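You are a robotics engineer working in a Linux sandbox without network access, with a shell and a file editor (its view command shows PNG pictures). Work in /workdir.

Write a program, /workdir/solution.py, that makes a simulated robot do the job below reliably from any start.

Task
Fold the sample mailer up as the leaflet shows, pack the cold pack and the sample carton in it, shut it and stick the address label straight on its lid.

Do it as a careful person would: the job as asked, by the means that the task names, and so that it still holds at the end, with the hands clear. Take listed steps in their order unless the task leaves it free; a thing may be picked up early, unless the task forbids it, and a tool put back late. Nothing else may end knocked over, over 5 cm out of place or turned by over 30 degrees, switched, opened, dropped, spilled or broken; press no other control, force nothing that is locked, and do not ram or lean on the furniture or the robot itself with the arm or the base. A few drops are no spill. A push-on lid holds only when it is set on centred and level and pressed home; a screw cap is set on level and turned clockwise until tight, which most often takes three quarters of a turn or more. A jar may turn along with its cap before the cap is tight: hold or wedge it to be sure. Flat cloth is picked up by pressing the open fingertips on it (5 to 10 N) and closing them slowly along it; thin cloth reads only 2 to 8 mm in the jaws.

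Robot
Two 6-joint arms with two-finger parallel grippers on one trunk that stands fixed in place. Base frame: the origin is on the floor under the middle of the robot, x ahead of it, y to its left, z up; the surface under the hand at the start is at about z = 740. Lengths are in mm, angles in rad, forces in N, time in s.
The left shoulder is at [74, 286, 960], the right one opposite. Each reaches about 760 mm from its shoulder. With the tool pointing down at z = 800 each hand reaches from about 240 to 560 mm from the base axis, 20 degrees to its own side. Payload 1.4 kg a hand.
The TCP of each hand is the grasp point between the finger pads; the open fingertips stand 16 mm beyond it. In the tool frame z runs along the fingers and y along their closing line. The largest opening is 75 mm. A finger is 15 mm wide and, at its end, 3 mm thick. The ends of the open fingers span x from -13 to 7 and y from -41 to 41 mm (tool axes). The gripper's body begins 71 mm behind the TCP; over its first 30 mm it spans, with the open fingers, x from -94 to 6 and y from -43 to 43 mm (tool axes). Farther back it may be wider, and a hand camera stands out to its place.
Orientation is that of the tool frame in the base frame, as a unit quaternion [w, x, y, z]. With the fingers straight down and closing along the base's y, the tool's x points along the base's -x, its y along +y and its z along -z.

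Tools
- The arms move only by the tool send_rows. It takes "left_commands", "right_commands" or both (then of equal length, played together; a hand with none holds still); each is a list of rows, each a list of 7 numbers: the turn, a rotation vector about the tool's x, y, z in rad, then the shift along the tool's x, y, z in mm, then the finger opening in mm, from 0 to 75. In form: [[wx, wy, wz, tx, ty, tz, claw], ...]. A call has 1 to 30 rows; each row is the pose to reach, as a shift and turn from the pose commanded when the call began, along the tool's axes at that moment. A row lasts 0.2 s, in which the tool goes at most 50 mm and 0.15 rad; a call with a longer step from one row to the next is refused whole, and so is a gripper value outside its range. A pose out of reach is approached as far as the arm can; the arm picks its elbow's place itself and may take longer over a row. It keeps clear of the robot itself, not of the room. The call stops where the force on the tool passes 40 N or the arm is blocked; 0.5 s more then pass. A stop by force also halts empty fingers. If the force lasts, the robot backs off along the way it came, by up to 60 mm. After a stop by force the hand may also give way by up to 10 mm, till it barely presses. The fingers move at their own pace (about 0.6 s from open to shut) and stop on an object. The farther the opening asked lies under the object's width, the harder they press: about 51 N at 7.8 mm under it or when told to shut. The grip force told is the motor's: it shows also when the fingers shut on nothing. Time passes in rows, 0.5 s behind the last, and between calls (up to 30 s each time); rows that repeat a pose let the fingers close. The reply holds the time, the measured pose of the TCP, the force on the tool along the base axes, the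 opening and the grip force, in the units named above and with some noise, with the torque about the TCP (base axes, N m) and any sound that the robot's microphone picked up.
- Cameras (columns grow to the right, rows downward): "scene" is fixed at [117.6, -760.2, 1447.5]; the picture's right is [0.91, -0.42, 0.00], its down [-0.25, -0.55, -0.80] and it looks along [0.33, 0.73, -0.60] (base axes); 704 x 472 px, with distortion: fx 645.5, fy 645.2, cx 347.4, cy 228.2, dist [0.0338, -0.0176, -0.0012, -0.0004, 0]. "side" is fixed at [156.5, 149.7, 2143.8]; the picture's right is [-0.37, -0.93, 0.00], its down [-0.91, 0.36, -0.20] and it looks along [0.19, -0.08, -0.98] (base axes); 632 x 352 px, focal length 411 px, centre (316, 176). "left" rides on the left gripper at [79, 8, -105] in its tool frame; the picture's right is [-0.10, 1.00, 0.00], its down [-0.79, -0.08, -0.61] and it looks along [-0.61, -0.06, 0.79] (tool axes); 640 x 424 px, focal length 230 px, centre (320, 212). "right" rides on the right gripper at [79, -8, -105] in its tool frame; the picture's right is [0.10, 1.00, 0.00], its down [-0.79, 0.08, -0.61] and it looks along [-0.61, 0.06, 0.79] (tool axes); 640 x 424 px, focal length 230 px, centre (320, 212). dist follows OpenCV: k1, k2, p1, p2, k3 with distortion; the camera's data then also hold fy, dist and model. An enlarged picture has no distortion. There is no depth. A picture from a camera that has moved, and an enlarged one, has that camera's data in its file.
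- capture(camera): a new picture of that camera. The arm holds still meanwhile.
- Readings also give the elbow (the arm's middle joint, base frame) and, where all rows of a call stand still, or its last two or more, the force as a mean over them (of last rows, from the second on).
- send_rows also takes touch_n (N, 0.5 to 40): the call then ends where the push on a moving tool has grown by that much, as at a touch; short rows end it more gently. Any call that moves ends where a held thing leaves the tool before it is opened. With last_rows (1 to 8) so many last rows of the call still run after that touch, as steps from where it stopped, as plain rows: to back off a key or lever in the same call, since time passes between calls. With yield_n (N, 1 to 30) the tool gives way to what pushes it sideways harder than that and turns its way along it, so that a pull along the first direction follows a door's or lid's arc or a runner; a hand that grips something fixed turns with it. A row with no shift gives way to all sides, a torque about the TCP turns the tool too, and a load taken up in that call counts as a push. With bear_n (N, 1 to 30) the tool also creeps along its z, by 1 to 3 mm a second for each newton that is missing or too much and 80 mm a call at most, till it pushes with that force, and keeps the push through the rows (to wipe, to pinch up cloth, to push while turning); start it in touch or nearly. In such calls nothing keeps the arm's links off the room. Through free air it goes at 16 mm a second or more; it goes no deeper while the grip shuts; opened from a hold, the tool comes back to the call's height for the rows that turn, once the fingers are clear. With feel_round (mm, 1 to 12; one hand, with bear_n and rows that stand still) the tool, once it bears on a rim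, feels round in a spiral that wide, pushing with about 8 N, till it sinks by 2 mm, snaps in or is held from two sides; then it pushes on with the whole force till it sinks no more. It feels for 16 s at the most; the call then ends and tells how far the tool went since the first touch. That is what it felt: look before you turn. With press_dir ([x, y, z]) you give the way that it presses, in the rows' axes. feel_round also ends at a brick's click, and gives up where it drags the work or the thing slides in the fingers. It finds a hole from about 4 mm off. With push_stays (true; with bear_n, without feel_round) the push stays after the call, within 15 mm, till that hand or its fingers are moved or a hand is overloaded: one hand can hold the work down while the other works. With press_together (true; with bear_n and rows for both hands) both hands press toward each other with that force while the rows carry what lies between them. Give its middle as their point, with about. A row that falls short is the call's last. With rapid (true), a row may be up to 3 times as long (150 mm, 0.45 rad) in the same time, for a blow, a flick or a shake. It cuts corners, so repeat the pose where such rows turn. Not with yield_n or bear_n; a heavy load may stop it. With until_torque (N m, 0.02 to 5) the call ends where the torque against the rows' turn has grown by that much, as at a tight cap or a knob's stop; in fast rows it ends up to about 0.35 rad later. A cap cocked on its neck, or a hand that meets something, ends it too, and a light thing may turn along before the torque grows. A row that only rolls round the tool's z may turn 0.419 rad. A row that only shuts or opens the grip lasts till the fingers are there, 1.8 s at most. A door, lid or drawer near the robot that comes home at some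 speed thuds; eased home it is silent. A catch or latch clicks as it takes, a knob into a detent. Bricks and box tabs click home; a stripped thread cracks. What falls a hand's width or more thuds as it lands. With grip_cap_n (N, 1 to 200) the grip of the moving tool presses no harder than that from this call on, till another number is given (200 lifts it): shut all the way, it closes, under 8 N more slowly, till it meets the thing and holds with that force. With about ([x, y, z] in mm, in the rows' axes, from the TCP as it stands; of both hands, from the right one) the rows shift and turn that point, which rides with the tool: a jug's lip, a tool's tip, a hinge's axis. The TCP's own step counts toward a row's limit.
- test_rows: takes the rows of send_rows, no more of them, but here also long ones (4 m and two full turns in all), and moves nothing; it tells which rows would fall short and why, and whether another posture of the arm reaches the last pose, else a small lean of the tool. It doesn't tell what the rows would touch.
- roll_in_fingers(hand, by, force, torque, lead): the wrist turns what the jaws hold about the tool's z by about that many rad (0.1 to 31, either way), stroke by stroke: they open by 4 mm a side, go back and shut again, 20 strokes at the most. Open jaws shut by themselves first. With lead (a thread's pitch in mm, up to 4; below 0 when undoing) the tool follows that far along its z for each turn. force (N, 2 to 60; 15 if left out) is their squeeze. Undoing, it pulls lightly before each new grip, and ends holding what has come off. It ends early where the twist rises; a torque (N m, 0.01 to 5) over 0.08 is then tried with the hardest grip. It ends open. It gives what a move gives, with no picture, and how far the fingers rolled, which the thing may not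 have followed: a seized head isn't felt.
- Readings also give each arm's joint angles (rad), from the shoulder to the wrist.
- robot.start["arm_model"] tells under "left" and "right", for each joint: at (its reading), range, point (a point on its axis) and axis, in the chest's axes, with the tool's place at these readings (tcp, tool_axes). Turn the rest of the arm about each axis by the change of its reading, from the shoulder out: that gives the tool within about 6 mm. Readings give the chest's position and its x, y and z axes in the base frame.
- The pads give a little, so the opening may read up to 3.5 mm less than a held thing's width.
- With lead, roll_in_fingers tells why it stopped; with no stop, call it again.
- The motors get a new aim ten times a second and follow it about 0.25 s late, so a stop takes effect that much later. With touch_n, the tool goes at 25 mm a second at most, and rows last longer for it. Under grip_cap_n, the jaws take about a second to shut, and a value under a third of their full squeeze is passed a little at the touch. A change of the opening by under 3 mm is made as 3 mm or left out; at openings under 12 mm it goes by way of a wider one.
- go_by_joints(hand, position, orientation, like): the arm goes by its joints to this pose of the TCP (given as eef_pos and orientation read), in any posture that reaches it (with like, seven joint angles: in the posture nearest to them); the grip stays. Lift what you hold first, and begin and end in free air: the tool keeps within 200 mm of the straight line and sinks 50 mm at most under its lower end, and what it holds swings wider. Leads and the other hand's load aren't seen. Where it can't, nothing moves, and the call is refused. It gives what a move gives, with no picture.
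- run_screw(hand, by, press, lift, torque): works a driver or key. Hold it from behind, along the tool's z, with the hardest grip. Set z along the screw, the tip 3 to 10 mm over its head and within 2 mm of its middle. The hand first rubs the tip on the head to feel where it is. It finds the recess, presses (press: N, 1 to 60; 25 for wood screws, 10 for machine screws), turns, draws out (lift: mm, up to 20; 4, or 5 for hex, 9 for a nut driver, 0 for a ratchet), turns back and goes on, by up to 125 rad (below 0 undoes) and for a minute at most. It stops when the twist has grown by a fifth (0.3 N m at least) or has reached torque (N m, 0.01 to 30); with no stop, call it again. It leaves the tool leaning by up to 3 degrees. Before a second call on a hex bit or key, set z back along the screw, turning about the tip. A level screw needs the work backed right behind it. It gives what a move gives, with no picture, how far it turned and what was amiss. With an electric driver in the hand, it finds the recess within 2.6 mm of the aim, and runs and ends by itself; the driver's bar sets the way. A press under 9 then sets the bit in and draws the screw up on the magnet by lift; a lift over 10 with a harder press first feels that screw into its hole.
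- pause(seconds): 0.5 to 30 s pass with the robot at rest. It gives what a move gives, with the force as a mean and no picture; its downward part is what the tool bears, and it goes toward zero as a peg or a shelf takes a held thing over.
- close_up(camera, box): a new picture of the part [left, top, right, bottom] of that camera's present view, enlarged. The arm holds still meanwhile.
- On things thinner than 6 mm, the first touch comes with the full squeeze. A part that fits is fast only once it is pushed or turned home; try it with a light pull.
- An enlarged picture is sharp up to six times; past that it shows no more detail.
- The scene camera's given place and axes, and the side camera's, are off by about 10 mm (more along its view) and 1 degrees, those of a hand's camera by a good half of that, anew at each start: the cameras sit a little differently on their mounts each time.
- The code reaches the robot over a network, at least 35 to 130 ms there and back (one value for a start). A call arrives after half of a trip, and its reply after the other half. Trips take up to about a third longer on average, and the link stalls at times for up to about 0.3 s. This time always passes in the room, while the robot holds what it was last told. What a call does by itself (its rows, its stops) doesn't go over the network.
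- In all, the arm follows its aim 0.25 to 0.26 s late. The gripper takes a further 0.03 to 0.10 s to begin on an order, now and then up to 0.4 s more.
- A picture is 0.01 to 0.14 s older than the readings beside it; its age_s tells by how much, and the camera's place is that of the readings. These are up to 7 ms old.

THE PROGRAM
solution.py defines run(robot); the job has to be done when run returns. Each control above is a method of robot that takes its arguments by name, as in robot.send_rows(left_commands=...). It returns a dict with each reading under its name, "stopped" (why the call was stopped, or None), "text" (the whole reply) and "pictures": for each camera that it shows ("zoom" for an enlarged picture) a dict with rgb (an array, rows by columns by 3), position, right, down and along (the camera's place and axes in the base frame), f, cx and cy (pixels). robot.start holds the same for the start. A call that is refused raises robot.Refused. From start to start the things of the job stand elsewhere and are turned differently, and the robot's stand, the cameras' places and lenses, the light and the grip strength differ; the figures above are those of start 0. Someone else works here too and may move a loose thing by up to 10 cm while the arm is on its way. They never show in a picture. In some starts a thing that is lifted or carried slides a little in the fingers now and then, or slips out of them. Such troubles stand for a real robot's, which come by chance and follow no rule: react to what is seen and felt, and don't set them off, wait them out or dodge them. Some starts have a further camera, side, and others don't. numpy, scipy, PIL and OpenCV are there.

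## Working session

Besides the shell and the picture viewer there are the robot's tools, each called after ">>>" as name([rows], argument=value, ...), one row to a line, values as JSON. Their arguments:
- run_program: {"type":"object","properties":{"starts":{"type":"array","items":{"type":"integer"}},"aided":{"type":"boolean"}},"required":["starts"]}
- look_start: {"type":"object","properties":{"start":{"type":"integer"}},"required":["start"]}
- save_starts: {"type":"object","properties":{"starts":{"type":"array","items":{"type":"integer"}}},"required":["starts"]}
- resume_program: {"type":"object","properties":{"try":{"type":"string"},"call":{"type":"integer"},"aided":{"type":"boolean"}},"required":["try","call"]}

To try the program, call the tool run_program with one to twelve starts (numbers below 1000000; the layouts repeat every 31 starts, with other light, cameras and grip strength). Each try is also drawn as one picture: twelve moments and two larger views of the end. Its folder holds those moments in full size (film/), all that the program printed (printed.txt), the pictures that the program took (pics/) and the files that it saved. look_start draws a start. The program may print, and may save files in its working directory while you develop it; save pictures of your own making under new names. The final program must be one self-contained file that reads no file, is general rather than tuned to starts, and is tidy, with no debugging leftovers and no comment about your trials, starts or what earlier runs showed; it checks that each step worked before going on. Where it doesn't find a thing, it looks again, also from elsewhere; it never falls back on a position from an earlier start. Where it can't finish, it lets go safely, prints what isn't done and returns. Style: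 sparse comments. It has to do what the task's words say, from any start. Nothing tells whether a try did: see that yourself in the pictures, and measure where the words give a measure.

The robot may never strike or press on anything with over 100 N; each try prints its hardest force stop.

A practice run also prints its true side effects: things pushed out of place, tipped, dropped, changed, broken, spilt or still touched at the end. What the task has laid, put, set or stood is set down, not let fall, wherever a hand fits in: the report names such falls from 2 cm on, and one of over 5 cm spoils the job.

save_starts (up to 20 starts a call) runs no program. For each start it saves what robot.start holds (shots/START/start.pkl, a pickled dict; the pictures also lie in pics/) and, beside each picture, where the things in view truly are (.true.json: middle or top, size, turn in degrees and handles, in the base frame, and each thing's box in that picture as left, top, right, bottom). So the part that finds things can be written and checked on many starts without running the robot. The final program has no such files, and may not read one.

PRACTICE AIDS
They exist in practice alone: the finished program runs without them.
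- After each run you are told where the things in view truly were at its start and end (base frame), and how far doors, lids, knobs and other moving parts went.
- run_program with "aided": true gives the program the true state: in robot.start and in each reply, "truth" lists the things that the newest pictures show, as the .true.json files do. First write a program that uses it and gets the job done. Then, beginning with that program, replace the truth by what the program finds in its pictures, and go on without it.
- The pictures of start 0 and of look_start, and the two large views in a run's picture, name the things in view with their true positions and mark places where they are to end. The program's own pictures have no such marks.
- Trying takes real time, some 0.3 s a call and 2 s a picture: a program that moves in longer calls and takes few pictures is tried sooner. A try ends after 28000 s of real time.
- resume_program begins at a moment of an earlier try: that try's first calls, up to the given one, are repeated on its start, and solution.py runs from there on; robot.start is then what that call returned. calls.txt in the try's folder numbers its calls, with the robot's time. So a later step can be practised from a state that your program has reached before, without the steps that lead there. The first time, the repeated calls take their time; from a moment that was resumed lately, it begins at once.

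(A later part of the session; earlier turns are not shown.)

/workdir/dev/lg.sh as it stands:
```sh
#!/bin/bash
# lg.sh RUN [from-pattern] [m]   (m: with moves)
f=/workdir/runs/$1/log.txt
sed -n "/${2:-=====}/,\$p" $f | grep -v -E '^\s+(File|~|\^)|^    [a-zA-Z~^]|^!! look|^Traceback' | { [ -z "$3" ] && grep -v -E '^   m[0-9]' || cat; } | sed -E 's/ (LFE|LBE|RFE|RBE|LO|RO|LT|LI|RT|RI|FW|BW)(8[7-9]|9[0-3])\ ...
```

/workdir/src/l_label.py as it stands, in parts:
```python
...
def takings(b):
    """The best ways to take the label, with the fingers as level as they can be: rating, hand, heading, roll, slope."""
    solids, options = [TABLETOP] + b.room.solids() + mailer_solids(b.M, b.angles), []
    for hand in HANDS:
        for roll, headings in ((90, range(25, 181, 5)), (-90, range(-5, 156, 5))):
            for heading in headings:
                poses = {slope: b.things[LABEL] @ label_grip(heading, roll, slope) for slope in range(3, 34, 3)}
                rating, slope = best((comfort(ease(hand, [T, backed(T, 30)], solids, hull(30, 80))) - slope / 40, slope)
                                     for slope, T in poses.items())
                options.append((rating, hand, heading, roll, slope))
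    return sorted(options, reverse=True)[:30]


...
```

```bash
cd /workdir; sed -i 's|hull(30, 80))) - slope / 40, slope)|hull(30, 80))) - slope / 32, slope)|' src/l_label.py; cat src/i_fold.py
```

```text
# ---------------------------------------------------------------- folding

LIFTED = "left back ear"
BLANK_HOLD = tool((-40, 80, CARD), 42, 31)
FLOOR_HOLD = tool((-58, -25, CARD), 20, 40, -30)


def ear_grip(front=0.0, back=0.0):
    """The left hand's grip on the back ear, with the creases before it at these angles."""
    angles = {LIFTED: np.interp(front, (20, 60), (32, 21)), "back": back}
    return hinged(-59, front) @ frame(LIFTED, angles) @ tool((-99, 92, CARD / 2), -5, 90, 90)


def lift_ear(b):
    """Walks the ear up by its edge, so that a finger fits under it."""
    def edge(angle, out, up=0):
        return raised(tool(spot(LIFTED, {LIFTED: angle}, -140.4 - out, 84, 0), 0, 8, 90), up)

    def inward(angle):
        return 6 * frame(LIFTED, {LIFTED: angle})[:3, 0]

    down = -2.5 * UP
    b.approach("left", 0, edge(0, 16, 50), to(edge(0, 16, 15), 20), to(edge(0, 16, -1), 5), to(force=down))
    b.do("left", [to(edge(0, 2, -1), 4, down + (2.5, 0, 0)), to(force=down + (4.5, 0, 0)), to(force=inward(0) + down / 2, hold=1),
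                  to(force=inward(0)), *[to(edge(k, 2), 3, inward(k)) for k in (9, 18, 27, 36, 45)],
                  to(edge(45, 8), 8), to(edge(45, 22), 10), to(edge(22, 28, 20), 20)], braced=True)
    b.bent(LIFTED, 24)


@insisting("the back ear could not be gripped", 4)
def take_ear(b, hand="left"):
    if b.angles[LIFTED] < 12:
        if not b.held():
            b.hold("right", BLANK_HOLD, 18)
        lift_ear(b)
        b.look([hand], LIFTED)
    grip = ear_grip()
    wide = shift(*12 * grip[:3, 1] * np.sign(grip[2, 1])) @ grip
    b.approach("left", 34, shift(-62, 0, 25) @ wide, to(shift(-58, 0, 0) @ wide, 10), to(wide, 8))
    b.do("left", [to(grip, 4, claw=0, hold=3)])
    if b.pinches("left"):
        b.angles[LIFTED] = 32
        b.lift_off("right")
        return True
    b.let_go("left", 34, 60)
    b.look(["left"], LIFTED)
    return False


@insisting("the front wall does not stay up")
def crease_front(b):
    """Holds the front wall down and swings the rest of the blank up about its crease."""
    def lifted(k):
        return ear_grip(front=k), rx(k), (b.moment("front", k) + 40 * np.cos(np.radians(k))) / 151 * UP

    if not b.pinches("left"):
        b.let_go("left", 34, 60)
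        take_ear(b)
    b.hold("right", tool((-20, -88, CARD), 30, 32, -30), 12)
    b.sweep("left", [[lifted(k) for k in ks] for ks in ((10, 20, 30), (40, 50, 60), (70, 78))], 12)
    b.bent("front", 78)
    b.do("left", [to(ear_grip(front=k), 15) for k in (68, 58, 48, 38)])
    held = b.goal("right")
    b.do("right", b.eased("right") + [to(hinged(-59, -15) @ backed(held, 20), 8), to(raised(backed(held, 60), 30), 20)])
    b.do("left", [to(ear_grip(front=k), 12) for k in (28, 18, 8, 0)])
    b.look(["right"], "front")
    return b.angles["front"] > 22


@insisting("the back wall does not lift")
def lever_back(b):
    """Levers the back wall up by its ear, so that a finger fits under it."""
    def levered(k):
        return ear_grip(back=k), rx(k), 0.8 * b.moment("back", k) / 34 * UP

    if not b.pinches("left"):
        take_ear(b)
    b.hold("right", FLOOR_HOLD, 18)
    b.sweep("left", [[levered(15), levered(30)], [levered(44)]], 3)
    b.bent("back", 44)
    rest = ear_grip(back=b.angles["back"])
    b.do("left", [to(rest, 4), to(claw=24, hold=2), to(backed(rest, 50), 10)], braced=True)
    b.angles[LIFTED] = 17
    b.look(["left"], "back", LIFTED)
    return b.angles["back"] > 10


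def back_push(b, angle, drag=None):
    """The stage of a sweep that has the back wall at this angle."""
    y, slope = np.interp(angle, (55, 114), (122, 118)), np.interp(angle, (35, 48, 90, 114, 158), (24, 19, 19, 25, 37))
    drag = np.interp(angle, (45, 80, 124, 140, 158), (0, 0.3, 0.35, 0.3, 0.15)) if drag is None else drag
    force = (b.moment("back", angle) + 35 * np.cos(np.radians(angle)) + 56 * max(0, angle - 135)) / (y - 59)
    return against("back" if y < 122 else "lid", {"back": angle}, -66, y, 5, 90 - slope, 90), rx(angle), force * vec(0, -drag, 1)


def behind_back(b, angle):
    return shift(0, 15, 0) @ back_push(b, angle - 4)[0]


def aside(T, distance, height=0):
    """The pushing finger drawn out to the side, with the hand swung round toward the front."""
    return shift(-distance, 0, height) @ about(T[:3, 3], rz(distance / 5)) @ T


def release_back(b, angle):
    """Lets the back wall spring back from this angle."""
    b.bent("back", angle + 2)
    clear = behind_back(b, b.angles["back"] - 6)
    easing = [back_push(b, k, 0.2) for k in np.arange(angle - 13, b.angles["back"], -14)]
    b.do("left", [to(T, 10, R @ push) for T, R, push in easing]
         + [to(clear, 8), to(aside(clear, 110), 20), to(aside(clear, 130, 60), 30)], braced=True)
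    b.lift_off("right", 70)
    b.look(HANDS, "back", "lid", "left back ear", "right back ear")


@insisting("the back wall does not come up")
def raise_back(b):
    """Slips a finger under the back wall and bends that over until the lid nears the holding hand."""
    def under(x, z):
        return tool((x, 122, z), 5, 63, 90)

    if not b.rig.arms["right"].force.any():
        b.hold("right", FLOOR_HOLD, 18)
    mouth = under(-115, 4)
    b.approach("left", 0, aside(mouth, 60, 26), to(aside(mouth, 35), 10), to(mouth, 8))
    b.do("left", [to(under(-85, 4), 6, (1, 0, 0.3)), to(under(-64, 7), 5, (1.5, 0, 1))])
    b.sweep("left", [[back_push(b, k) for k in ks] for ks in ((35,), (45, 55), (68, 80), (92, 104), (114,), (114,))])
    release_back(b, 114)
    return b.angles["back"] > 42


@insisting("the back wall does not stay up")
def crease_back(b):
    """Bends the back wall on and keeps it there until it takes a set, with the mailer held beside the lid's way."""
    fetch(b, 18)
    rest = min(75, b.angles["back"])
    start = behind_back(b, rest)
    b.hold("right", tool((-184, 0, CARD), 45, 18, 45), 25)
    b.approach("left", 0, aside(start, 110), to(start, 12))
    b.sweep("left", [[back_push(b, k) for k in ks] for ks in ((rest + 5, (rest + 90) / 2, 85), (100, 112), (124, 134), (142, 147), (151,), (151,))])
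    b.rig.wait(30)
    b.bent("back", 168)
    release_back(b, 151)
    return b.angles["back"] > 78


def front_grip(angle, slant=0.0):
    """The grip on the front wall at this angle, or the hand astride it while it leans out farther by the slant."""
    height = min(33, 62 * np.cos(np.radians(slant)) - 20)
    out = 62 * np.sin(np.radians(slant)) + height * np.tan(np.radians(slant))
    return hinged(-59, 90 - angle) @ tool((-42, -59 - out / 2, height), 0, 36)


@insisting("the front wall could not be gripped")
def take_front(b, hand):
    """Grips the front wall, stands it upright and holds the mailer down by it."""
    angle = max(84, b.angles["front"])
    slant = min(60, angle - b.angles["front"])
    around = front_grip(angle, slant)
    b.approach(hand, 38 + slant / 4, backed(around, 70), to(backed(around, 35), 15), to(around, 8))
    righting = [to(front_grip(angle, k), 4, claw=5 + k / 2, hold=1) for k in np.arange(slant, 15, -11)]
    if b.do(hand, righting + [to(front_grip(angle), 4, -4 * UP, claw=0, hold=4)]) and b.pinches(hand):
        b.do(hand, [to(front_grip(90.5), 4, -6 * UP, hold=2)])
        b.angles["front"] = 90
        return True
    b.let_go(hand, 38)
    b.look([hand], "front")
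    return False


def pull_to_site(b):
    def room_for(hand):
        return min(ease(hand, [M @ for_hand(hand, front_grip(86))], b.room.solids() + mailer_solids(M, b.angles), hull(38, 72))
                   for M in (b.M, b.sites[b.stage]))

    front, hand = b.angles["front"], best((room_for(hand) + 0.1 * SIDE[hand], hand) for hand in HANDS)[1]
    take_front(b, hand)
    b.shove(hand, 6)
    b.do(hand, [to(front_grip(max(80, front)), 4, -3 * UP)])
    b.let_go(hand, 38)
    b.angles["front"] = front
    b.look(HANDS, "front")


def fetch(b, within):
    """Brings an open mailer that no hand holds to its site, if it lies farther off than this."""
    if not b.fetching and b.angles["lid"] < 45 and b.off_site(within):
        b.fetching = True
        try:
            push_to_site(b) if b.angles["front"] < 15 else pull_to_site(b)
        finally:
            b.fetching = False


def raise_walls(b):
    b.hold("right", BLANK_HOLD, 18)
    b.look(["left"])
    lift_ear(b)
    take_ear(b)
    b.move_on("left", take_ear, 0)
    crease_front(b)
    lever_back(b)
    raise_back(b)
    b.next_stage()
    crease_back(b)
    take_front(b, "left")
    b.look(["right"], "front")


@insisting("an ear does not stay in")
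def fold_ear(b, hand, wall):
    """Presses an ear flat against its wall, twice, so that it springs back to a right angle."""
    ear, model = f"{hand} {wall} ear", f"left {wall} ear"
    end = 172 if wall == "back" else 166

    def pushed(k, share=1.0):
        angles = {**b.angles, model: k}
        if wall == "back":
            y, attitude = np.interp(k, (90, 140), (72, 66)), (np.interp(k, (0, 90, 165), (0, 30, 45)), 55, 75)
        else:
            y, attitude = -76, (np.interp(k, (0, 90, 165), (-10, 15, 6)), 45, 85)
        return against(model, angles, -127, y, *attitude), frame(model, angles)[:3, :3], share * b.moment(ear, k) / 42 * vec(0.2, 0, 1)

    start = pushed(np.clip(b.angles[ear] - 18, -30, -22))[0]
    start[2, 3] = max(start[2, 3], 6)
    b.approach(hand, 0, raised(backed(start, 60), 30), to(backed(start, 40), 20), to(start, 10))
    strokes = (0, 20, 40), (60, 80, 100), (120, 140), (155, end), (end, 145, 130, 145, 160, end), (end,)
    b.sweep(hand, [[pushed(k) for k in ks] for ks in strokes], 8)
    back = [pushed(*stage) for stage in ((145, 0.4), (120, 0.2), (95, 0), (70, 0))]
    b.do(hand, [to(T, 12, R @ push) for T, R, push in back] + [to(raised(backed(back[-1][0], 50), 30), 20)], braced=True)
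    b.bent(ear, end - 4)
    if wall == "back":
        b.angles["back"] = min(b.angles["back"], 70)
    b.look([hand], ear)
    return b.angles[ear] > 78


def stand_back(b, hand):
    """Draws the back wall upright again by its ear, which turns in a light grip."""
    def grip(angle):
        return tool(spot(LIFTED, {"back": angle, LIFTED: 90}, -122, 76), 0, 0, 90, 40)

    start = grip(b.angles["back"])
    b.approach(hand, 32, backed(start, 95), to(backed(start, 45), 15), to(start, 7, hold=1))
    b.do(hand, [to(claw=0, hold=8)], grip_cap_n=8)
    if b.pinches(hand):
        b.do(hand, [to(grip(k), 3, rx(k) @ vec(0, -0.9, 0.4) * force, hold=hold)
                    for k, force, hold in ((77, 3.7, 0), (84, 5, 0), (91, 6, 2), (93, 9, 15)) if k > b.angles["back"]], braced=True)
        b.angles["back"] = 86
    b.let_go(hand, 32, 95)
    b.look([hand], f"{hand} back ear")


def fold_ears(b):
    """Each hand folds the ears on its side while the other one holds the front wall."""
    for hand in ("right", "left"):
        b.move_on(other(hand), take_front)
        for wall in ("back", "front"):
            fold_ear(b, hand, wall)
        if hand == "right":
            take_front(b, "right")
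            b.let_go("left", 38)
            b.look(["left"])


def wall_grip(z, gap=9.4, tilt=0):
    """The hand astride a side wall, its outer finger on the outer face."""
    return tool((gap / 2 - 89.8, -12, z), 0, tilt, 90, 19)


@insisting("a side wall could not be gripped")
def take_wall(b, hand):
    b.approach(hand, 30, backed(wall_grip(18), 80), to(wall_grip(18), 8))
    if b.do(hand, [to(claw=0, hold=4), to(force=-10 * UP, hold=1)]) and b.pinches(hand):
        return True
    b.let_go(hand)
    b.look([hand])
    return False


def seat_tabs(b, hand):
    """Draws the inner wall down in a light grip until its tabs click into the floor."""
    for grip, push in ((7, 14), (7, 14), (10, 19), (12, 22)):
        b.do(hand, [to(claw=0, hold=7)], grip_cap_n=grip)
        b.do(hand, [to(wall_grip(12), 2, -0.85 * push * UP, hold=1), to(wall_grip(6), 2, -push * UP, hold=2)])
        if "click" in b.rig.heard:
            break
        b.do(hand, [to(force=-3 * UP), to(claw=17, hold=3), to(wall_grip(22), 4, hold=1)], grip_cap_n=200)
        b.do(hand, [to(claw=0, hold=5)])
    b.do(hand, [to(force=-10 * UP, claw=0, hold=4)], grip_cap_n=200)
    return "click" in b.rig.heard


def press_top(b, hand):
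    b.hold(hand, tool((-82.5, -2, 67), 0, 0, 0, 12), 25)
    b.lift_off(hand)


def get_under(b, hand):
    """Slips the shut fingers under a flat side wall, while the other hand tips the mailer."""
    holder, under = other(hand), tool((-195, -12, 6), 0, 46, 90, 19)
    held = b.goal(holder)
    b.travel(hand, b.place(hand, shift(-40, 0, 45) @ under), 0)
    b.do(holder, [to(force=-4 * UP), to(about((-88, 0, 0), ry(-8)) @ held, 5, hold=1)])
    b.do(hand, [to(shift(-38, 0, 0) @ under, 12), to(under, 8)], free=True)
    b.do(holder, [to(held, 5), to(force=-12 * UP, hold=1)])
    b.angles[hand + " outer"] = 6
    b.look([], hand + " outer")


def right_again(b, hand):
    """Stands up a side wall that has sprung half open, with one finger outside it and the other over the inner wall."""
    def astride(angle, gap, tilt, out=0):
        T = tool(spot("left outer", {"left outer": angle}, -126, -12, -out), 0, tilt, 90, 19)
        return shift(*gap / 2 * T[:3, 1] * np.sign(T[0, 1])) @ T

    start = astride(b.angles[hand + " outer"], 75, 52, 12)
    b.approach(hand, 75, backed(start, 70), to(start, 10))
    b.do(hand, [to(astride(k, gap, tilt), 5, (k / 25, 0, 0), gap) for k, gap, tilt in ((65, 75, 50), (88, 68, 46), (90, 56, 42), (90, 44, 36))],
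         braced=True)


@insisting("a side wall does not lock")
def roll_side(b, hand):
    """Raises the outer wall, rolls the inner one in over the ears and keeps hold of both."""
    outer, top, inner = (f"{hand} {part}" for part in ("outer", "top", "inner"))

    def pushed(up, over, tilt, gap=0, s=25, pull=0.0):
        angles = {"left outer": up, "left top": over / 2, "left inner": over / 2}
        place = ("left inner", angles, -158.1 - s, -12)
        T = against(*place, 0, tilt, 90, 19) if up + over < 190 else tool(spot(*place, 0), 0, tilt, 90, 19)
        force = max(b.moment(top, over / 2) / (s + 3), b.moment(outer, up) / (s + 3 + 63 * np.cos(np.radians(over))) if over < 30 else 0)
        return shift(*-gap / 2 * T[:3, 1] * np.sign(T[0, 1])) @ T, frame("left inner", angles)[:3, :3], force * vec(-pull, 0, 1)

    if b.angles[outer] < 25:
        for _ in range(4):
            if b.angles["back"] < (81.5 if hand == "left" else 76):
                with contextlib.suppress(Miss):
                    stand_back(b, hand)
        get_under(b, hand)
        b.sweep(hand, [[pushed(20, 3, 46, s=40), pushed(35, 6, 45, s=40), pushed(50, 14, 45, s=30)], [pushed(65, 24, 44), pushed(80, 40, 40)]], 8)
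        T, R, push = pushed(80, 40, 40, 44)
        b.do(hand, [to(between(b.goal(hand), T, i / 4), 8, R @ push, claw=11 * i) for i in (1, 2, 3, 4)])
        b.sweep(hand, [[pushed(88, 62, 34, 44, pull=0.2), pushed(90, 90, 26, 44, pull=0.3)]], 7)
    else:
        right_again(b, hand)
    b.sweep(hand, [[pushed(90, 110, 20, 44, 28, 0.2), pushed(90, 128, 14, 44, 32)]], 7)
    b.do(hand, [to(wall_grip(28, 44, 6), 4, -3 * UP), to(wall_grip(18, 44), 4, -2 * UP, hold=1)])
    b.rig.heard = ""
    for _ in range(3):
        if b.do(hand, [to(wall_grip(18, gap), 3, claw=gap) for gap in (36, 28, 20) if gap < b.gap(hand)] + [to(wall_grip(18), 3, claw=0, hold=4)]):
            break
    b.angles.update(dict.fromkeys((outer, top, inner, f"{hand} front ear", f"{hand} back ear"), 90))
    if not seat_tabs(b, hand):
        b.let_go(hand, 44, 100)
        b.look([hand], outer, inner, "back")
        if b.angles[outer] < 80:
            b.angles.update({top: 30, inner: 30})
            b.look([hand], outer, top, inner)
            return False
        press_top(b, hand)
        take_wall(b, hand)
    b.angles.update(dict.fromkeys((outer, inner, "front", "back"), 90))
    return True


def roll_sides(b):
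    roll_side(b, "left")
    b.let_go("right", 38)
    b.look(["right"], "right front ear", "right back ear")
    b.move_on("left", take_wall)
    roll_side(b, "right")
    b.let_go("right")
    b.move_on("left", take_wall)
    b.let_go("left")
    b.look(HANDS, "lid")
    for hand in HANDS:
        press_top(b, hand)
        b.lookout(hand)
    walls = "front", "back", "left outer", "right outer"
    b.look(HANDS, "lid", *walls)
    if min(b.angles[wall] for wall in walls) < 80:
        raise Trouble("the walls have sprung open")
    b.angles.update(dict.fromkeys(walls, 90))
    b.look([], "lid")
```

```bash
cd /workdir; dev/lg.sh 103_start73 "===== 5" | sed '/===== 7/,$d' | cut -c1-200; echo; dev/lg.sh 103_start65 "===== 5" | sed '/===== 6/,$d'| cut -c1-200; for d in runs/103_*; do echo $d; grep -E '^!!' $d/log.txt | cut -c1-150; done
```

```text
===== 5 rolling the side walls in
> roll_side_left 460
> stand_back 460 left
 look 470 stand_back share 0.83 moved (0.9 0.6 -0.3) err (1.2 -0.3 0.0) | BW81 LFE96 RFE97 RBE95
 BW81 LFE96 RFE96 RBE95
> stand_back 470 left
 look 480 stand_back share 0.83 moved (0.2 1.0 -0.3) err (0.8 -0.2 0.2) | RFE97 RBE95
 LFE96 RFE96 RBE95
 look 488 get_under share 0.69 moved (0.4 -0.5 1.6) err (0.8 -1.7 -0.1) | LO11 LT6 LI6 RFE97 RBE95
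!! stop in roll_side<roll_sides stopped in row 6 (left hand): the held thing left the tool; the commanded pose is now the measured one
> seat_tabs 497 left
 [499] seat_tabs ['heard: click, click'] click, click
 gaps 8.4 2.2
 look 507 roll_sides share 0.86 moved (-0.4 1.5 0.0) err (-0.6 -0.1 0.1) | LT82 LI99
 look 517 shove share 0.84 moved (0.7 -1.8 0.6) err (-0.2 -0.5 0.2) | LT82 LI99
> roll_side_right 518
 look 526 get_under share 0.72 moved (-0.3 0.4 -0.8) err (-0.9 -0.2 0.0) | LT82 LI99 RO11 RT6 RI6
> seat_tabs 533 right
 [535] seat_tabs ['heard: click, click'] click, click
 gaps 8.4 8.4
 look 546 shove share 0.84 moved (-0.0 -0.5 -0.4) err (0.2 -0.4 -0.1) | LT82 LI99
 look 554 roll_sides share 0.89 moved (2.0 0.9 -0.0) err (0.7 0.6 -0.1) | LT82 LI98 RT82 RI97
 look 559 lies_still le sc si share 0.85 moved (-0.7 0.1 0.1) err (0.2 0.7 -0.1) | LT82 LI98 RT82
 look 570 lies_still share 0.87 moved (-1.6 -0.7 0.1) err (-0.9 -0.4 -0.0) | RT82 RI97
 look 579 roll_sides share 0.87 moved (3.6 -1.2 0.4) err (0.3 0.3 0.1) | RT95 RI85
 look 583 roll_sides share 0.87 moved (0.1 0.1 -0.0) err (0.4 0.3 0.1) | RT95 RI85
CK 6 call 583 pics 163
===== 6 packing
 sight 586 find cold pack (438 529 -73.8) true (438 528 105.3) z749 tilt 0
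 sight 591 pick cold pack none true (459 455 105.3) z749 tilt 0
 sight 593 find cold pack (459 459 -75.4) true (459 455 105.3) z749 tilt 0
 sight 595 find cold pack (459 457 -74.7) true (459 455 105.3) z749 tilt 0
 sight 600 pick cold pack (459 453 105.3) true (459 455 105.3) z749 tilt 0
 look 610 lies_still le sc si share 0.81 moved (0.1 0.5 -0.0) err (0.5 0.8 0.1) | RT95 RI85
 look 621 lies_still le sc si share 0.83 moved (-0.1 0.6 -0.1) err (0.7 -0.1 -0.0) | RT94 RI86
 sight 623 lying_inside cold pack (365 56 -180.0) true (365 52 -3.7) z752 tilt 0
 sight 625 find sample carton (527 721 -1.2) true (319 520 34.3) z749 tilt 0
 sight 627 find sample carton none true (319 520 34.3) z749 tilt 0
 sight 629 find sample carton (318 521 34.9) true (319 520 34.3) z749 tilt 0
 sight 631 find sample carton (319 522 35.0) true (319 520 34.3) z749 tilt 0
 sight 633 pick sample carton (320 522 35.0) true (319 520 34.3) z749 tilt 0
!! stop in bring_over<pack stopped in row 7 (left hand): the held thing left the tool; the commanded pose is now the measured one
 look 647 lies_still le sc si share 0.82 moved (-0.2 0.6 -0.1) err (0.6 -0.1 -0.0) | RT94 RI86
 sight 649 lying_inside sample carton none true (362 423 28.3) z749 tilt 0
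 sight 651 find sample carton (362 425 27.8) true (362 423 28.3) z749 tilt 0
 sight 653 find sample carton (361 425 28.4) true (362 423 28.3) z749 tilt 0
 sight 658 pick sample carton (365 426 28.4) true (362 423 28.3) z749 tilt 0
 look 668 lies_still le sc si share 0.87 moved (-0.7 1.0 -0.0) err (0.3 0.4 0.1) | RT94
 look 679 lies_still le sc si share 0.83 moved (0.0 0.6 -0.1) err (0.8 -0.1 0.1) | RT94 RI86
 sight 681 lying_inside sample carton (368 124 -180.0) true (368 123 -0.7) z752 tilt 0
CK 7 call 681 pics 196

===== 5 rolling the side walls in
> roll_side_left 401
> stand_back 401 left
 look 411 stand_back share 0.77 moved (-0.1 0.6 -0.2) err (0.5 -0.2 0.1) | BW79 LFE96 RFE94 RBE97
 BW78 LFE96 RBE96
> stand_back 411 left
 look 421 stand_back share 0.79 moved (0.1 0.9 -0.3) err (0.4 -0.2 0.2) | BW84 LFE96 RFE94 RBE97
 BW83 LFE96 RBE96
 look 429 get_under share 0.68 moved (2.2 0.6 -0.8) err (0.2 -0.3 0.0) | BW84 LFE96 LO10 LT6 LI5 RFE94 RBE97
!! stop in roll_side<roll_sides stopped in row 6 (left hand): the held thing left the tool; the commanded pose is now the measured one
> seat_tabs 438 left
 [440] seat_tabs ['heard: click, click'] click, click
 gaps 8.4 2.2
 look 448 roll_sides share 0.80 moved (-0.5 0.5 -0.4) err (-1.0 -0.3 -0.1) | LT81 LI100
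 look 456 shove share 0.80 moved (0.7 -2.9 -0.1) err (-0.8 -0.4 -0.1) | LT81 LI100
> roll_side_right 457
 look 465 get_under share 0.67 moved (-1.2 2.2 0.7) err (-1.3 -0.0 0.1) | LT81 LI100 RFE94 RO12 RT6 RI6
> seat_tabs 472 right
!! stop in seat_tabs<roll_side stopped in row 7 (right hand): the force on the tool passed its limit at 40 N (the readings are from after the
 [475] seat_tabs ['heard: click, click'] click, click
 gaps 8.4 8.4
 look 488 shove share 0.79 moved (-0.8 -2.0 -0.3) err (-0.4 -0.4 -0.1) | LT81 LI100
 look 496 roll_sides share 0.85 moved (1.1 0.4 -0.0) err (0.1 -0.1 0.0) | LT81 LI99 RT81 RI98
 look 501 lies_still le sc si share 0.74 moved (0.6 0.3 -0.0) err (0.6 0.3 0.1) | LT81 LI99 RT81
 look 512 lies_still share 0.75 moved (-0.6 -0.3 -0.2) err (-0.4 -0.3 -0.4) | RT81 RI98
 look 524 roll_sides share 0.85 moved (-0.2 -0.2 -0.0) err (-0.1 -0.2 -0.0) | | off LID+5
 look 528 roll_sides share 0.88 moved (-0.1 0.1 0.1) err (-0.2 -0.1 0.1) |
CK 6 call 528 pics 156
runs/103_start62
!! stop in roll_side<roll_sides stopped in row 6 (left hand): the held thing left the tool; the commanded pose is now the measured one
runs/103_start64
!! stop in take_front<raise_walls stopped in row 5 (left hand): the held thing left the tool; the commanded pose is now the measured one
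!! stop in roll_side<roll_sides stopped in row 6 (left hand): the held thing left the tool; the commanded pose is now the measured one
!! failed fold_flaps gaps 59.8 59.8 FW90 BW90 TK68 LFE90 LBE90 LO90 LT90 LI90 LW103 RFE90 RBE90 RO90 RT90 RI90 RW65
!! stop in lower_lid<shut_lid stopped in row 3 (left hand): the held thing left the tool; the commanded pose is now the measured one
!! stop in lower_lid<shut_lid stopped in row 9 (left hand): the held thing left the tool; the commanded pose is now the measured one
runs/103_start65
!! stop in take_front<raise_walls stopped in row 4 (left hand): the held thing left the tool; the commanded pose is now the measured one
!! stop in roll_side<roll_sides stopped in row 6 (left hand): the held thing left the tool; the commanded pose is now the measured one
!! stop in seat_tabs<roll_side stopped in row 7 (right hand): the force on the tool passed its limit at 40 N (the readings are from after the
runs/103_start66
runs/103_start68
!! stop in roll_side<roll_sides stopped in row 6 (right hand): the held thing left the tool; the commanded pose is now the measured one
runs/103_start71
!! stop in roll_side<roll_sides stopped in row 6 (right hand): the held thing left the tool; the commanded pose is now the measured one
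runs/103_start72
runs/103_start73
!! stop in roll_side<roll_sides stopped in row 6 (left hand): the held thing left the tool; the commanded pose is now the measured one
!! stop in bring_over<pack stopped in row 7 (left hand): the held thing left the tool; the commanded pose is now the measured one
runs/103_start74
!! stop in take_front<pull_to_site stopped in row 5 (left hand): the held thing left the tool; the commanded pose is now the measured one
runs/103_start80
runs/103_start83
!! stop in take_front<pull_to_site stopped in row 4 (left hand): the held thing left the tool; the commanded pose is now the measured one
!! stop in take_front<raise_walls stopped in row 6 (left hand): the held thing left the tool; the commanded pose is now the measured one
!! stop in roll_side<roll_sides stopped in row 6 (left hand): the held thing left the tool; the commanded pose is now the measured one
runs/103_start88
!! stop in roll_side<roll_sides stopped in row 6 (left hand): the held thing left the tool; the commanded pose is now the measured one
```

```bash
cd /workdir; cat src/h_setup.py src/j_pack.py
```

```text
# ---------------------------------------------------------------- making ready

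LABEL, GOODS = "address label", ("cold pack", "sample carton")


def calibrate(b, count):
    """Measures arms and cameras on the blank where it lies; tells whether it has lain still meanwhile."""
    b.survey.moved(b.M)
    b.survey.add_fixed()
    for hand in HANDS:
        b.survey.tour(hand, count, b.solids(hand))
        b.travel(hand, park(hand))
    b.survey.add_fixed()
    if not b.survey.solve():
        return False
    b.M = b.survey.blank()
    return True


def views_of_table(b):
    views = [b.rig.look(name) for name in b.rig.mounts]
    for hand in HANDS:
        b.travel(hand, aimed((300, 130 * SIDE[hand], 910), -75 * SIDE[hand], 10), 60)
        views.append(b.rig.look(hand))
        b.travel(hand, park(hand))
    return views


@insisting("the flat mailer could not be found")
def find_mailer(b):
    b.M = search_blank(b.rig.lenses.values() if b.M is None else views_of_table(b))[1]
    return calibrate(b, 6)


def note(b, name, T):
    _, length, width, height = THINGS[name]
    place = flat(*T[:2, 3], wrap(yaw_of(T) + 90, 180) - 90)
    b.things[name] = raised(place, height)
    if name == LABEL:
        b.room.blocks["feeder"] = Block(place @ shift(0, 61, 0), (60, 59), height)
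        b.room.overhang = [solid(b.things[name], (-47, -24, -3), (47, 22, 3))]
        b.room.under = solid(b.things[name], (-47, -24, -height), (47, 22, 0))
    else:
        b.room.blocks[name] = Block(place, (length / 2, width / 2), 2 * height)


def likely_places(b, hand, name, views):
    """Where to look for a thing: where it was last seen, round that, where other pictures show it, then all over."""
    if name in b.things:
        last = b.things[name][:2, 3]
        yield from (last + out * unit(last - shoulder(hand)[:2]) for out in (0, -80, 80))
        b.travel(hand, park(hand))
        views = [b.rig.look(camera) for camera in b.rig.mounts]
    yield from (T[:2, 3] for T in (sighting(view, name) for view in views) if T is not None)
    yield from (vec(x, y * SIDE[hand]) for y in (330, 500, 160, 0) for x in (300, 450, 600))


def find(b, name, views=()):
    """Finds a loose thing and measures its pose from close by."""
    hand = "right" if name == LABEL else "left"
    for place in likely_places(b, hand, name, views):
        for _ in range(3):
            above = overlook(b.solids(hand), hand, vec(*place, TABLE + THINGS[name][3]), 110)
            if above is None:
                break
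            b.travel(hand, above, 60)
            T = sighting(b.rig.look(hand), name)
            if T is None:
                break
            if np.linalg.norm(T[:2, 3] - place) < 45:
                return note(b, name, T)
            place = T[:2, 3]
    raise Trouble(f"the {name} could not be found")


def survey_room(b):
    for hand in HANDS:
        b.rig.jump(hand, park(hand))
    find_mailer(b)
    views = views_of_table(b)
    clear, edge = find_leaflet(views)
    if clear > 0.15:
        b.room.blocks["leaflet"] = Block(edge @ shift(150, 0, 0), (150, 240), 260)
    clear, edge = find_table_edge(views)
    if clear > 0.1:
        b.room.edge = edge
    find(b, LABEL, views)
    b.travel("right", park("right"))
    for name in GOODS:
        find(b, name, views)


def rate_site(room, poses, mailer, M):
    """About 1 where the joints, the arms and the mailer all have ample room with the mailer at M, under 0 where not."""
    joints = (min(margin(hand, M @ T) for hand, T, _ in poses) - 0.05) / 0.25
    if joints < 0:
        return joints - 2
    arms = np.vstack([body(hand, inverse(hand, M @ T), hull(claw)) for hand, T, claw in poses])
    fixed = room.overhang + [block.solid() for name, block in room.blocks.items() if name not in GOODS]
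    rates = np.minimum(1, [joints, distances(arms, fixed) / 28, distances(arms, TRUNK) / 25,
                           distances(mailer, fixed + [room.under]) / 18 + 0.2, room.inland(tf(M, (0, -85, 0))[:2]) / 20])
    return rates.min() + rates.mean() / 3 - abs(yaw_of(M) + 90) / 200


def slid(mailer, before, after):
    return np.vstack([tf(between(before, after, s), mailer) for s in (0.33, 0.67, 1)])


def note_swept(b):
    """Notes what hands and mailer will sweep over near the table."""
    swept = []
    for (poses, mailer), before, site in zip(b.stages, b.sites[:1] + b.sites, b.sites):
        swept += [slid(mailer, before, site)] + [tf(site @ T, hull(claw)) for _, T, claw in poses]
    b.swept = np.vstack([points[points[:, 2] < TABLE + 32] for points in swept])


def best_site(rate):
    """The place that is rated highest, and its rating: a coarse search, then a climb from the best few."""
    grid = [flat(x, y, yaw) for x in range(350, 441, 30) for y in range(-60, 221, 40) for yaw in (-100, -90, -80)]
    tops = sorted(((rate(M), M) for M in grid), key=lambda option: -option[0])[:3]
    for size in (1, 1, 0.5, 0.5):
        steps = size * np.vstack([np.eye(3), -np.eye(3)]) * (15, 20, 6)
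        tops = [best([(score, M)] + [(rate(P), P) for P in (flat(*(*M[:2, 3], yaw_of(M)) + step) for step in steps)]) for score, M in tops]
    return best(tops)


def choose_sites(b):
    """Finds the best place for each stage of the job."""
    b.stages = Rehearsal([raise_walls, fold_ears, roll_sides, reach_inside, fold_flaps, shut_lid]).stages

    def rate(k, before, M):
        return rate_site(b.room, b.stages[k][0], slid(b.stages[k][1], before, M), M) - apart(before, M)[0] / 1500

    b.sites = 2 * [best_site(lambda M: min(rate(0, M, M), rate(1, M, M)) + 0.2 * np.clip(rate(2, M, M), 0, 1))[1]]
    for k in range(2, len(b.stages)):
        here = b.sites[-1]
        b.sites.append(best([(rate(k, here, here) + 0.1, here), best_site(lambda M: rate(k, here, M))])[1])
    note_swept(b)


GRIP = tool((3, 0, -6), 0, 29)


def grasp(b, T, solids):
    """How easy the better grasp of a thing at T is, and the thing's pose turned to suit it."""
    turned = [T @ pose(rz(flip)) for flip in (0, 180)]
    return best((ease("left", [P @ GRIP, raised(P @ GRIP, 60)], solids, hull(75, 24)), P) for P in turned)


def free_spot(b, name):
    """The best move of a thing, in a straight line over the table, to where it is out of the way and easy to grasp."""
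    T, block = b.things[name], b.room.blocks[name]
    rim = np.pad(edge_points([rectangle(-1, 1, -1, 1) * block.half], 10)[0], ((0, 0), (0, 1)))
    others = [beside for key, beside in b.room.blocks.items() if key != name]
    blank, options = mailer_points(b.M, b.angles), []
    for x in range(280, 640, 20):
        for y in np.arange(max(520, *(b.things[good][1, 3] for good in GOODS)), 180, -20):
            move = shift(x - T[0, 3], y - T[1, 3], 0)
            way = [Block(between(block.place, move @ block.place, s), block.half, 0) for s in np.linspace(0.2, 1, 9)]
            rims = np.array([tf(step.place, rim) for step in way])
            passing = min(*(beside.beside(rims).min() for beside in others), *(step.beside(blank).min() for step in way))
            room = min(beside.beside(rims[-1]).min() for beside in others)
            if b.room.inland(rims[-1, :, :2]).min() > 15:
                options.append((200 * min(0.6, grasp(b, move @ T, b.room.solids(name))[0]) + 6 * min(passing, 15) + 2 * min(room, 40)
                                + 5 * min(way[-1].beside(b.swept).min(), 30) - np.linalg.norm(move[:3, 3]) / 8, move))
    return best(options)[1]


def slide(b, name, move):
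    """Slides a thing over the table with the fingertips on its top."""
    top = b.things[name][:3, 3] + THINGS[name][3] * UP
    poses = [reaching("left", top + s * move[:3, 3], 0) for s in np.linspace(0, 1, 5)]
    push = (0.35 * unit(move[:3, 3]) - UP) * (12 if name == "cold pack" else 6)
    b.travel("left", raised(poses[0], 45), 0)
    b.rig.follow("left", [to(raised(poses[0], 10), 15, hold=2)], free=True)
    b.rig.follow("left", [to(poses[0], 4), to(force=push * UP, hold=1), *[to(P, 8, push) for P in poses[1:]],
                          to(force=-2 * UP), to(), to(raised(poses[-1], 40), 15)])
    note(b, name, move @ b.things[name])
    find(b, name)


def well_placed(b, name):
    return b.room.blocks[name].beside(b.swept).min() > 14 and grasp(b, b.things[name], b.room.solids(name))[0] > 0.25


def clear_goods(b):
    """Slides the goods out of the way of the folding, and to where the hand can take them."""
    for name in 3 * sorted(GOODS, key=lambda good: -b.things[good][1, 3]):
        if not well_placed(b, name):
            move = free_spot(b, name)
            if np.linalg.norm(move[:3, 3]) > 12:
                slide(b, name, move)


@insisting("the flat mailer was lost from sight")
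def locate_blank(b, hand):
    above = overlook(b.solids(hand), hand, tf(b.M, (0, 30, 0)))
    b.travel(hand, park(hand) if above is None else above, 60)
    view = b.rig.look(hand)
    found = find_blank(view, b.M)
    b.M = levelled(view.pose @ found[0]) if found else search_blank(views_of_table(b))[1]
    return found is not None


def drag(b, hand, poses):
    """Draws the fingertip along the table, pulling as hard as that takes."""
    for A, B in zip(poses, poses[1:]):
        way = unit((B - A)[:3, 3])
        for _ in range(4):
            b.rig.follow(hand, [to(B, 9, b.pull * way - 2.5 * UP)])
            b.pull = np.clip(b.pull + 0.8 * b.rig.shortfall(hand) @ way, 0.5, 8)
            if (B - b.rig.tip(hand))[:3, 3] @ way < (2 if B is poses[-1] else 8):
                break


def push_blank(b):
    """Makes the first stroke of the best way to the site."""
    for seat, side, path in plan_strokes(b.room, b.M, b.sites[1]):
        hand, poses = stroke_poses(b.room, b.M, seat, side, path)
        if hand:
            break
    else:
        raise Trouble("the flat mailer cannot be pushed into place")
    b.travel(other(hand), park(other(hand)))
    b.travel(hand, poses[0], 0)
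    b.rig.follow(hand, [to(raised(poses[1], 14), 20), to(poses[1], 5)], free=True)
    b.M = b.M @ flat(*path[-1, :2], np.degrees(path[-1, 2]), 0)
    b.rig.follow(hand, [to(force=-3.5 * UP)])
    drag(b, hand, poses[1:])
    clear = shift(*8 * b.M[:3, :2] @ side) @ poses[-1]
    b.rig.follow(hand, [to(clear, 8), to(raised(clear, 60), 20)])
    locate_blank(b, hand)


def on_site(b, within):
    distance, turn = apart(b.M, b.sites[1])
    return distance < within and 160 * turn < within


def push_to_site(b):
    locate_blank(b, "left")
    for within in range(10, 40, 2):
        if not on_site(b, within):
            push_blank(b)
    b.sites[0] = b.M


@insisting("the flat mailer does not come into place", 4)
def place_blank(b):
    clear_goods(b)
    push_to_site(b)
    if not on_site(b, 45):
        return False
    note_swept(b)
    for name in GOODS:
        find(b, name)
    clear_goods(b)
    b.travel("left", park("left"))
    return calibrate(b, 2) and on_site(b, 50)


# ---------------------------------------------------------------- packing

def sight_near(b, camera, name, near):
    view = b.rig.zoom(camera, tf(near, 1.9 * corners_of(name)))
    return view and sighting(view, name, near)


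def holds(b, name):
    return abs(b.gap("left") - THINGS[name][2] + 1) < 5


def pick(b, name):
    """Takes a thing by its long sides; tells whether that has worked."""
    find(b, name)
    easy, T = grasp(b, b.things[name], b.solids("left", name))
    if easy < 0:
        slide(b, name, free_spot(b, name))
        return False
    b.travel("left", raised(T @ GRIP, 40), 75)
    b.rig.settle("left")
    seen = sight_near(b, "left", name, T)
    if seen is None or np.linalg.norm((seen - T)[:3, 3]) > 13 or abs(wrap(yaw_of(seen) - yaw_of(T), 180)) > 6:
        return False
    b.rig.follow("left", [to(T @ GRIP, 8, hold=1)], free=True)
    b.rig.settle("left")
    b.rig.follow("left", [to(claw=0, hold=7)], grip_cap_n=8)
    if holds(b, name):
        b.rig.follow("left", [to(raised(T @ GRIP, 12), 6)], free=True)
        del b.room.blocks[name]
        return True
    b.rig.follow("left", [to(claw=75, hold=3), to(raised(T @ GRIP, 50), 12)])
    return False


def berth(name, packed):
    """Where in the mailer a thing is to lie: along its depth, beside what is in it or else on top of that."""
    _, length, width, height = THINGS[name]
    for x in (36, -30, -42, 42):
        place = flat(x, 2, 90, CARD + height)
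        if Block(place, (length / 2, width / 2), 0).beside(packed).min(initial=99) > 6:
            return place
    return flat(np.clip(packed[:, 0].mean(), -30, 30), 2, 90, packed[:, 2].max() + height)


def laying(place, y=0, z=0):
    """The hand's pose with a thing over its place in the mailer, leaning clear of the side wall."""
    x = place[0, 3]
    return shift(0, y, z) @ about((x - 26 * np.sign(x), 0, place[2, 3] - 9), ry(-np.sign(x) * max(0, abs(x) - 22) * 0.8)) @ place @ GRIP


def reach_inside(b):
    for x in (36, -30):
        for z in (0, 90):
            b.travel("left", b.M @ laying(flat(x, 2, 90, 12), 0, z), 60)


def lying_inside(b, name, place):
    """Points round the thing's top, in the mailer's frame, if it lies in there; else None."""
    b.approach("left", 75, tool((9, -25, 135), 0), to())
    plane = b.M @ shift(0, 0, place[2, 3])
    view = b.rig.zoom("left", tf(plane, 1.9 * corners_of(name)))
    seen = sighting(view, name, plane)
    if seen is None:
        grid = table_grid(-76, 77, -54, 55, 2, 25).reshape(-1, 3)
        patch = grid[sample(view.mask(THINGS[name][0]), view.project(tf(b.M, grid))) > 0.5]
        return patch if len(patch) > 200 else None
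    rim = tf(inv(b.M) @ seen, edge_points([corners_of(name)[1::2]])[0])
    if abs(rim[:, 0]).max() < 83 and abs(rim[:, 1]).max() < 63:
        return rim
    b.things[name] = seen
    return None


def put_down(b):
    """Lowers what the left hand holds until it meets something, and lets go of it."""
    T = b.rig.arms["left"].goal
    b.rig.follow("left", [to(raised(T, TABLE + 3 - T[2, 3]), 5, hold=2)], touch_n=12)
    b.rig.follow("left", [to(claw=75, hold=3), to(raised(b.rig.tip("left"), 50), 12)], grip_cap_n=200)


def slid_back(b, name):
    """How far the thing in the hand sticks out toward the camera, beyond where it was taken."""
    colour, length, _, height = THINGS[name]
    view, grid = b.rig.look("left"), table_grid(-length / 2 - 28, -length / 2 - 3, -12, 12, 1, -height)
    shown = sample(view.mask(colour), view.project(tf(b.rig.tip("left") @ inv(GRIP), grid))).mean(0) > 0.6
    return 3 + len(shown) - shown.argmax() if shown.any() else 0


def bring_over(b, name, place):
    """Carries the thing in the hand to over its place; tells whether it and the mailer are both there."""
    load = tf(inv(GRIP), corners_of(name))
    for last in (False, False, True):
        there = b.carry("left", b.M @ laying(place, -4, 96 - place[2, 3]), load)
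        if not holds(b, name):
            return False
        if there and (last or b.lies_still()):
            return True
        b.look(["right"])
        if b.off_site(45):
            return False
    return False


def pack(b, name, packed):
    """Lays a thing in the mailer; gives the points round its top."""
    place = berth(name, packed)
    for _ in range(6):
        fetch(b, 35)
        if not pick(b, name):
            continue
        taken = b.rig.arms["left"].goal
        if bring_over(b, name, place):
            y = 2 + slid_back(b, name)
            if b.do("left", [to(laying(place, y, 90 - place[2, 3]), 8), to(laying(place, y, 24), 8)], free=True):
                b.rig.settle("left", 1.5)
                b.do("left", [to(laying(place, y), 4), to(force=-3 * UP), to(laying(place, y + 4), 3, -2 * UP, hold=1), to()])
            b.do("left", [to(claw=THINGS[name][2] + 5, hold=3), to(laying(place, 2, 34), 8), to(laying(place, -12, 94), 20)], grip_cap_n=200)
        elif holds(b, name):
            b.carry("left", taken, tf(inv(GRIP), corners_of(name)))
            put_down(b)
            continue
        rim = lying_inside(b, name, place)
        if rim is not None:
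            return rim
    raise Trouble(f"the {name} could not be packed")


def pack_goods(b):
    packed = np.zeros((0, 3))
    for name in GOODS:
        packed = np.vstack([packed, pack(b, name, packed)])
```

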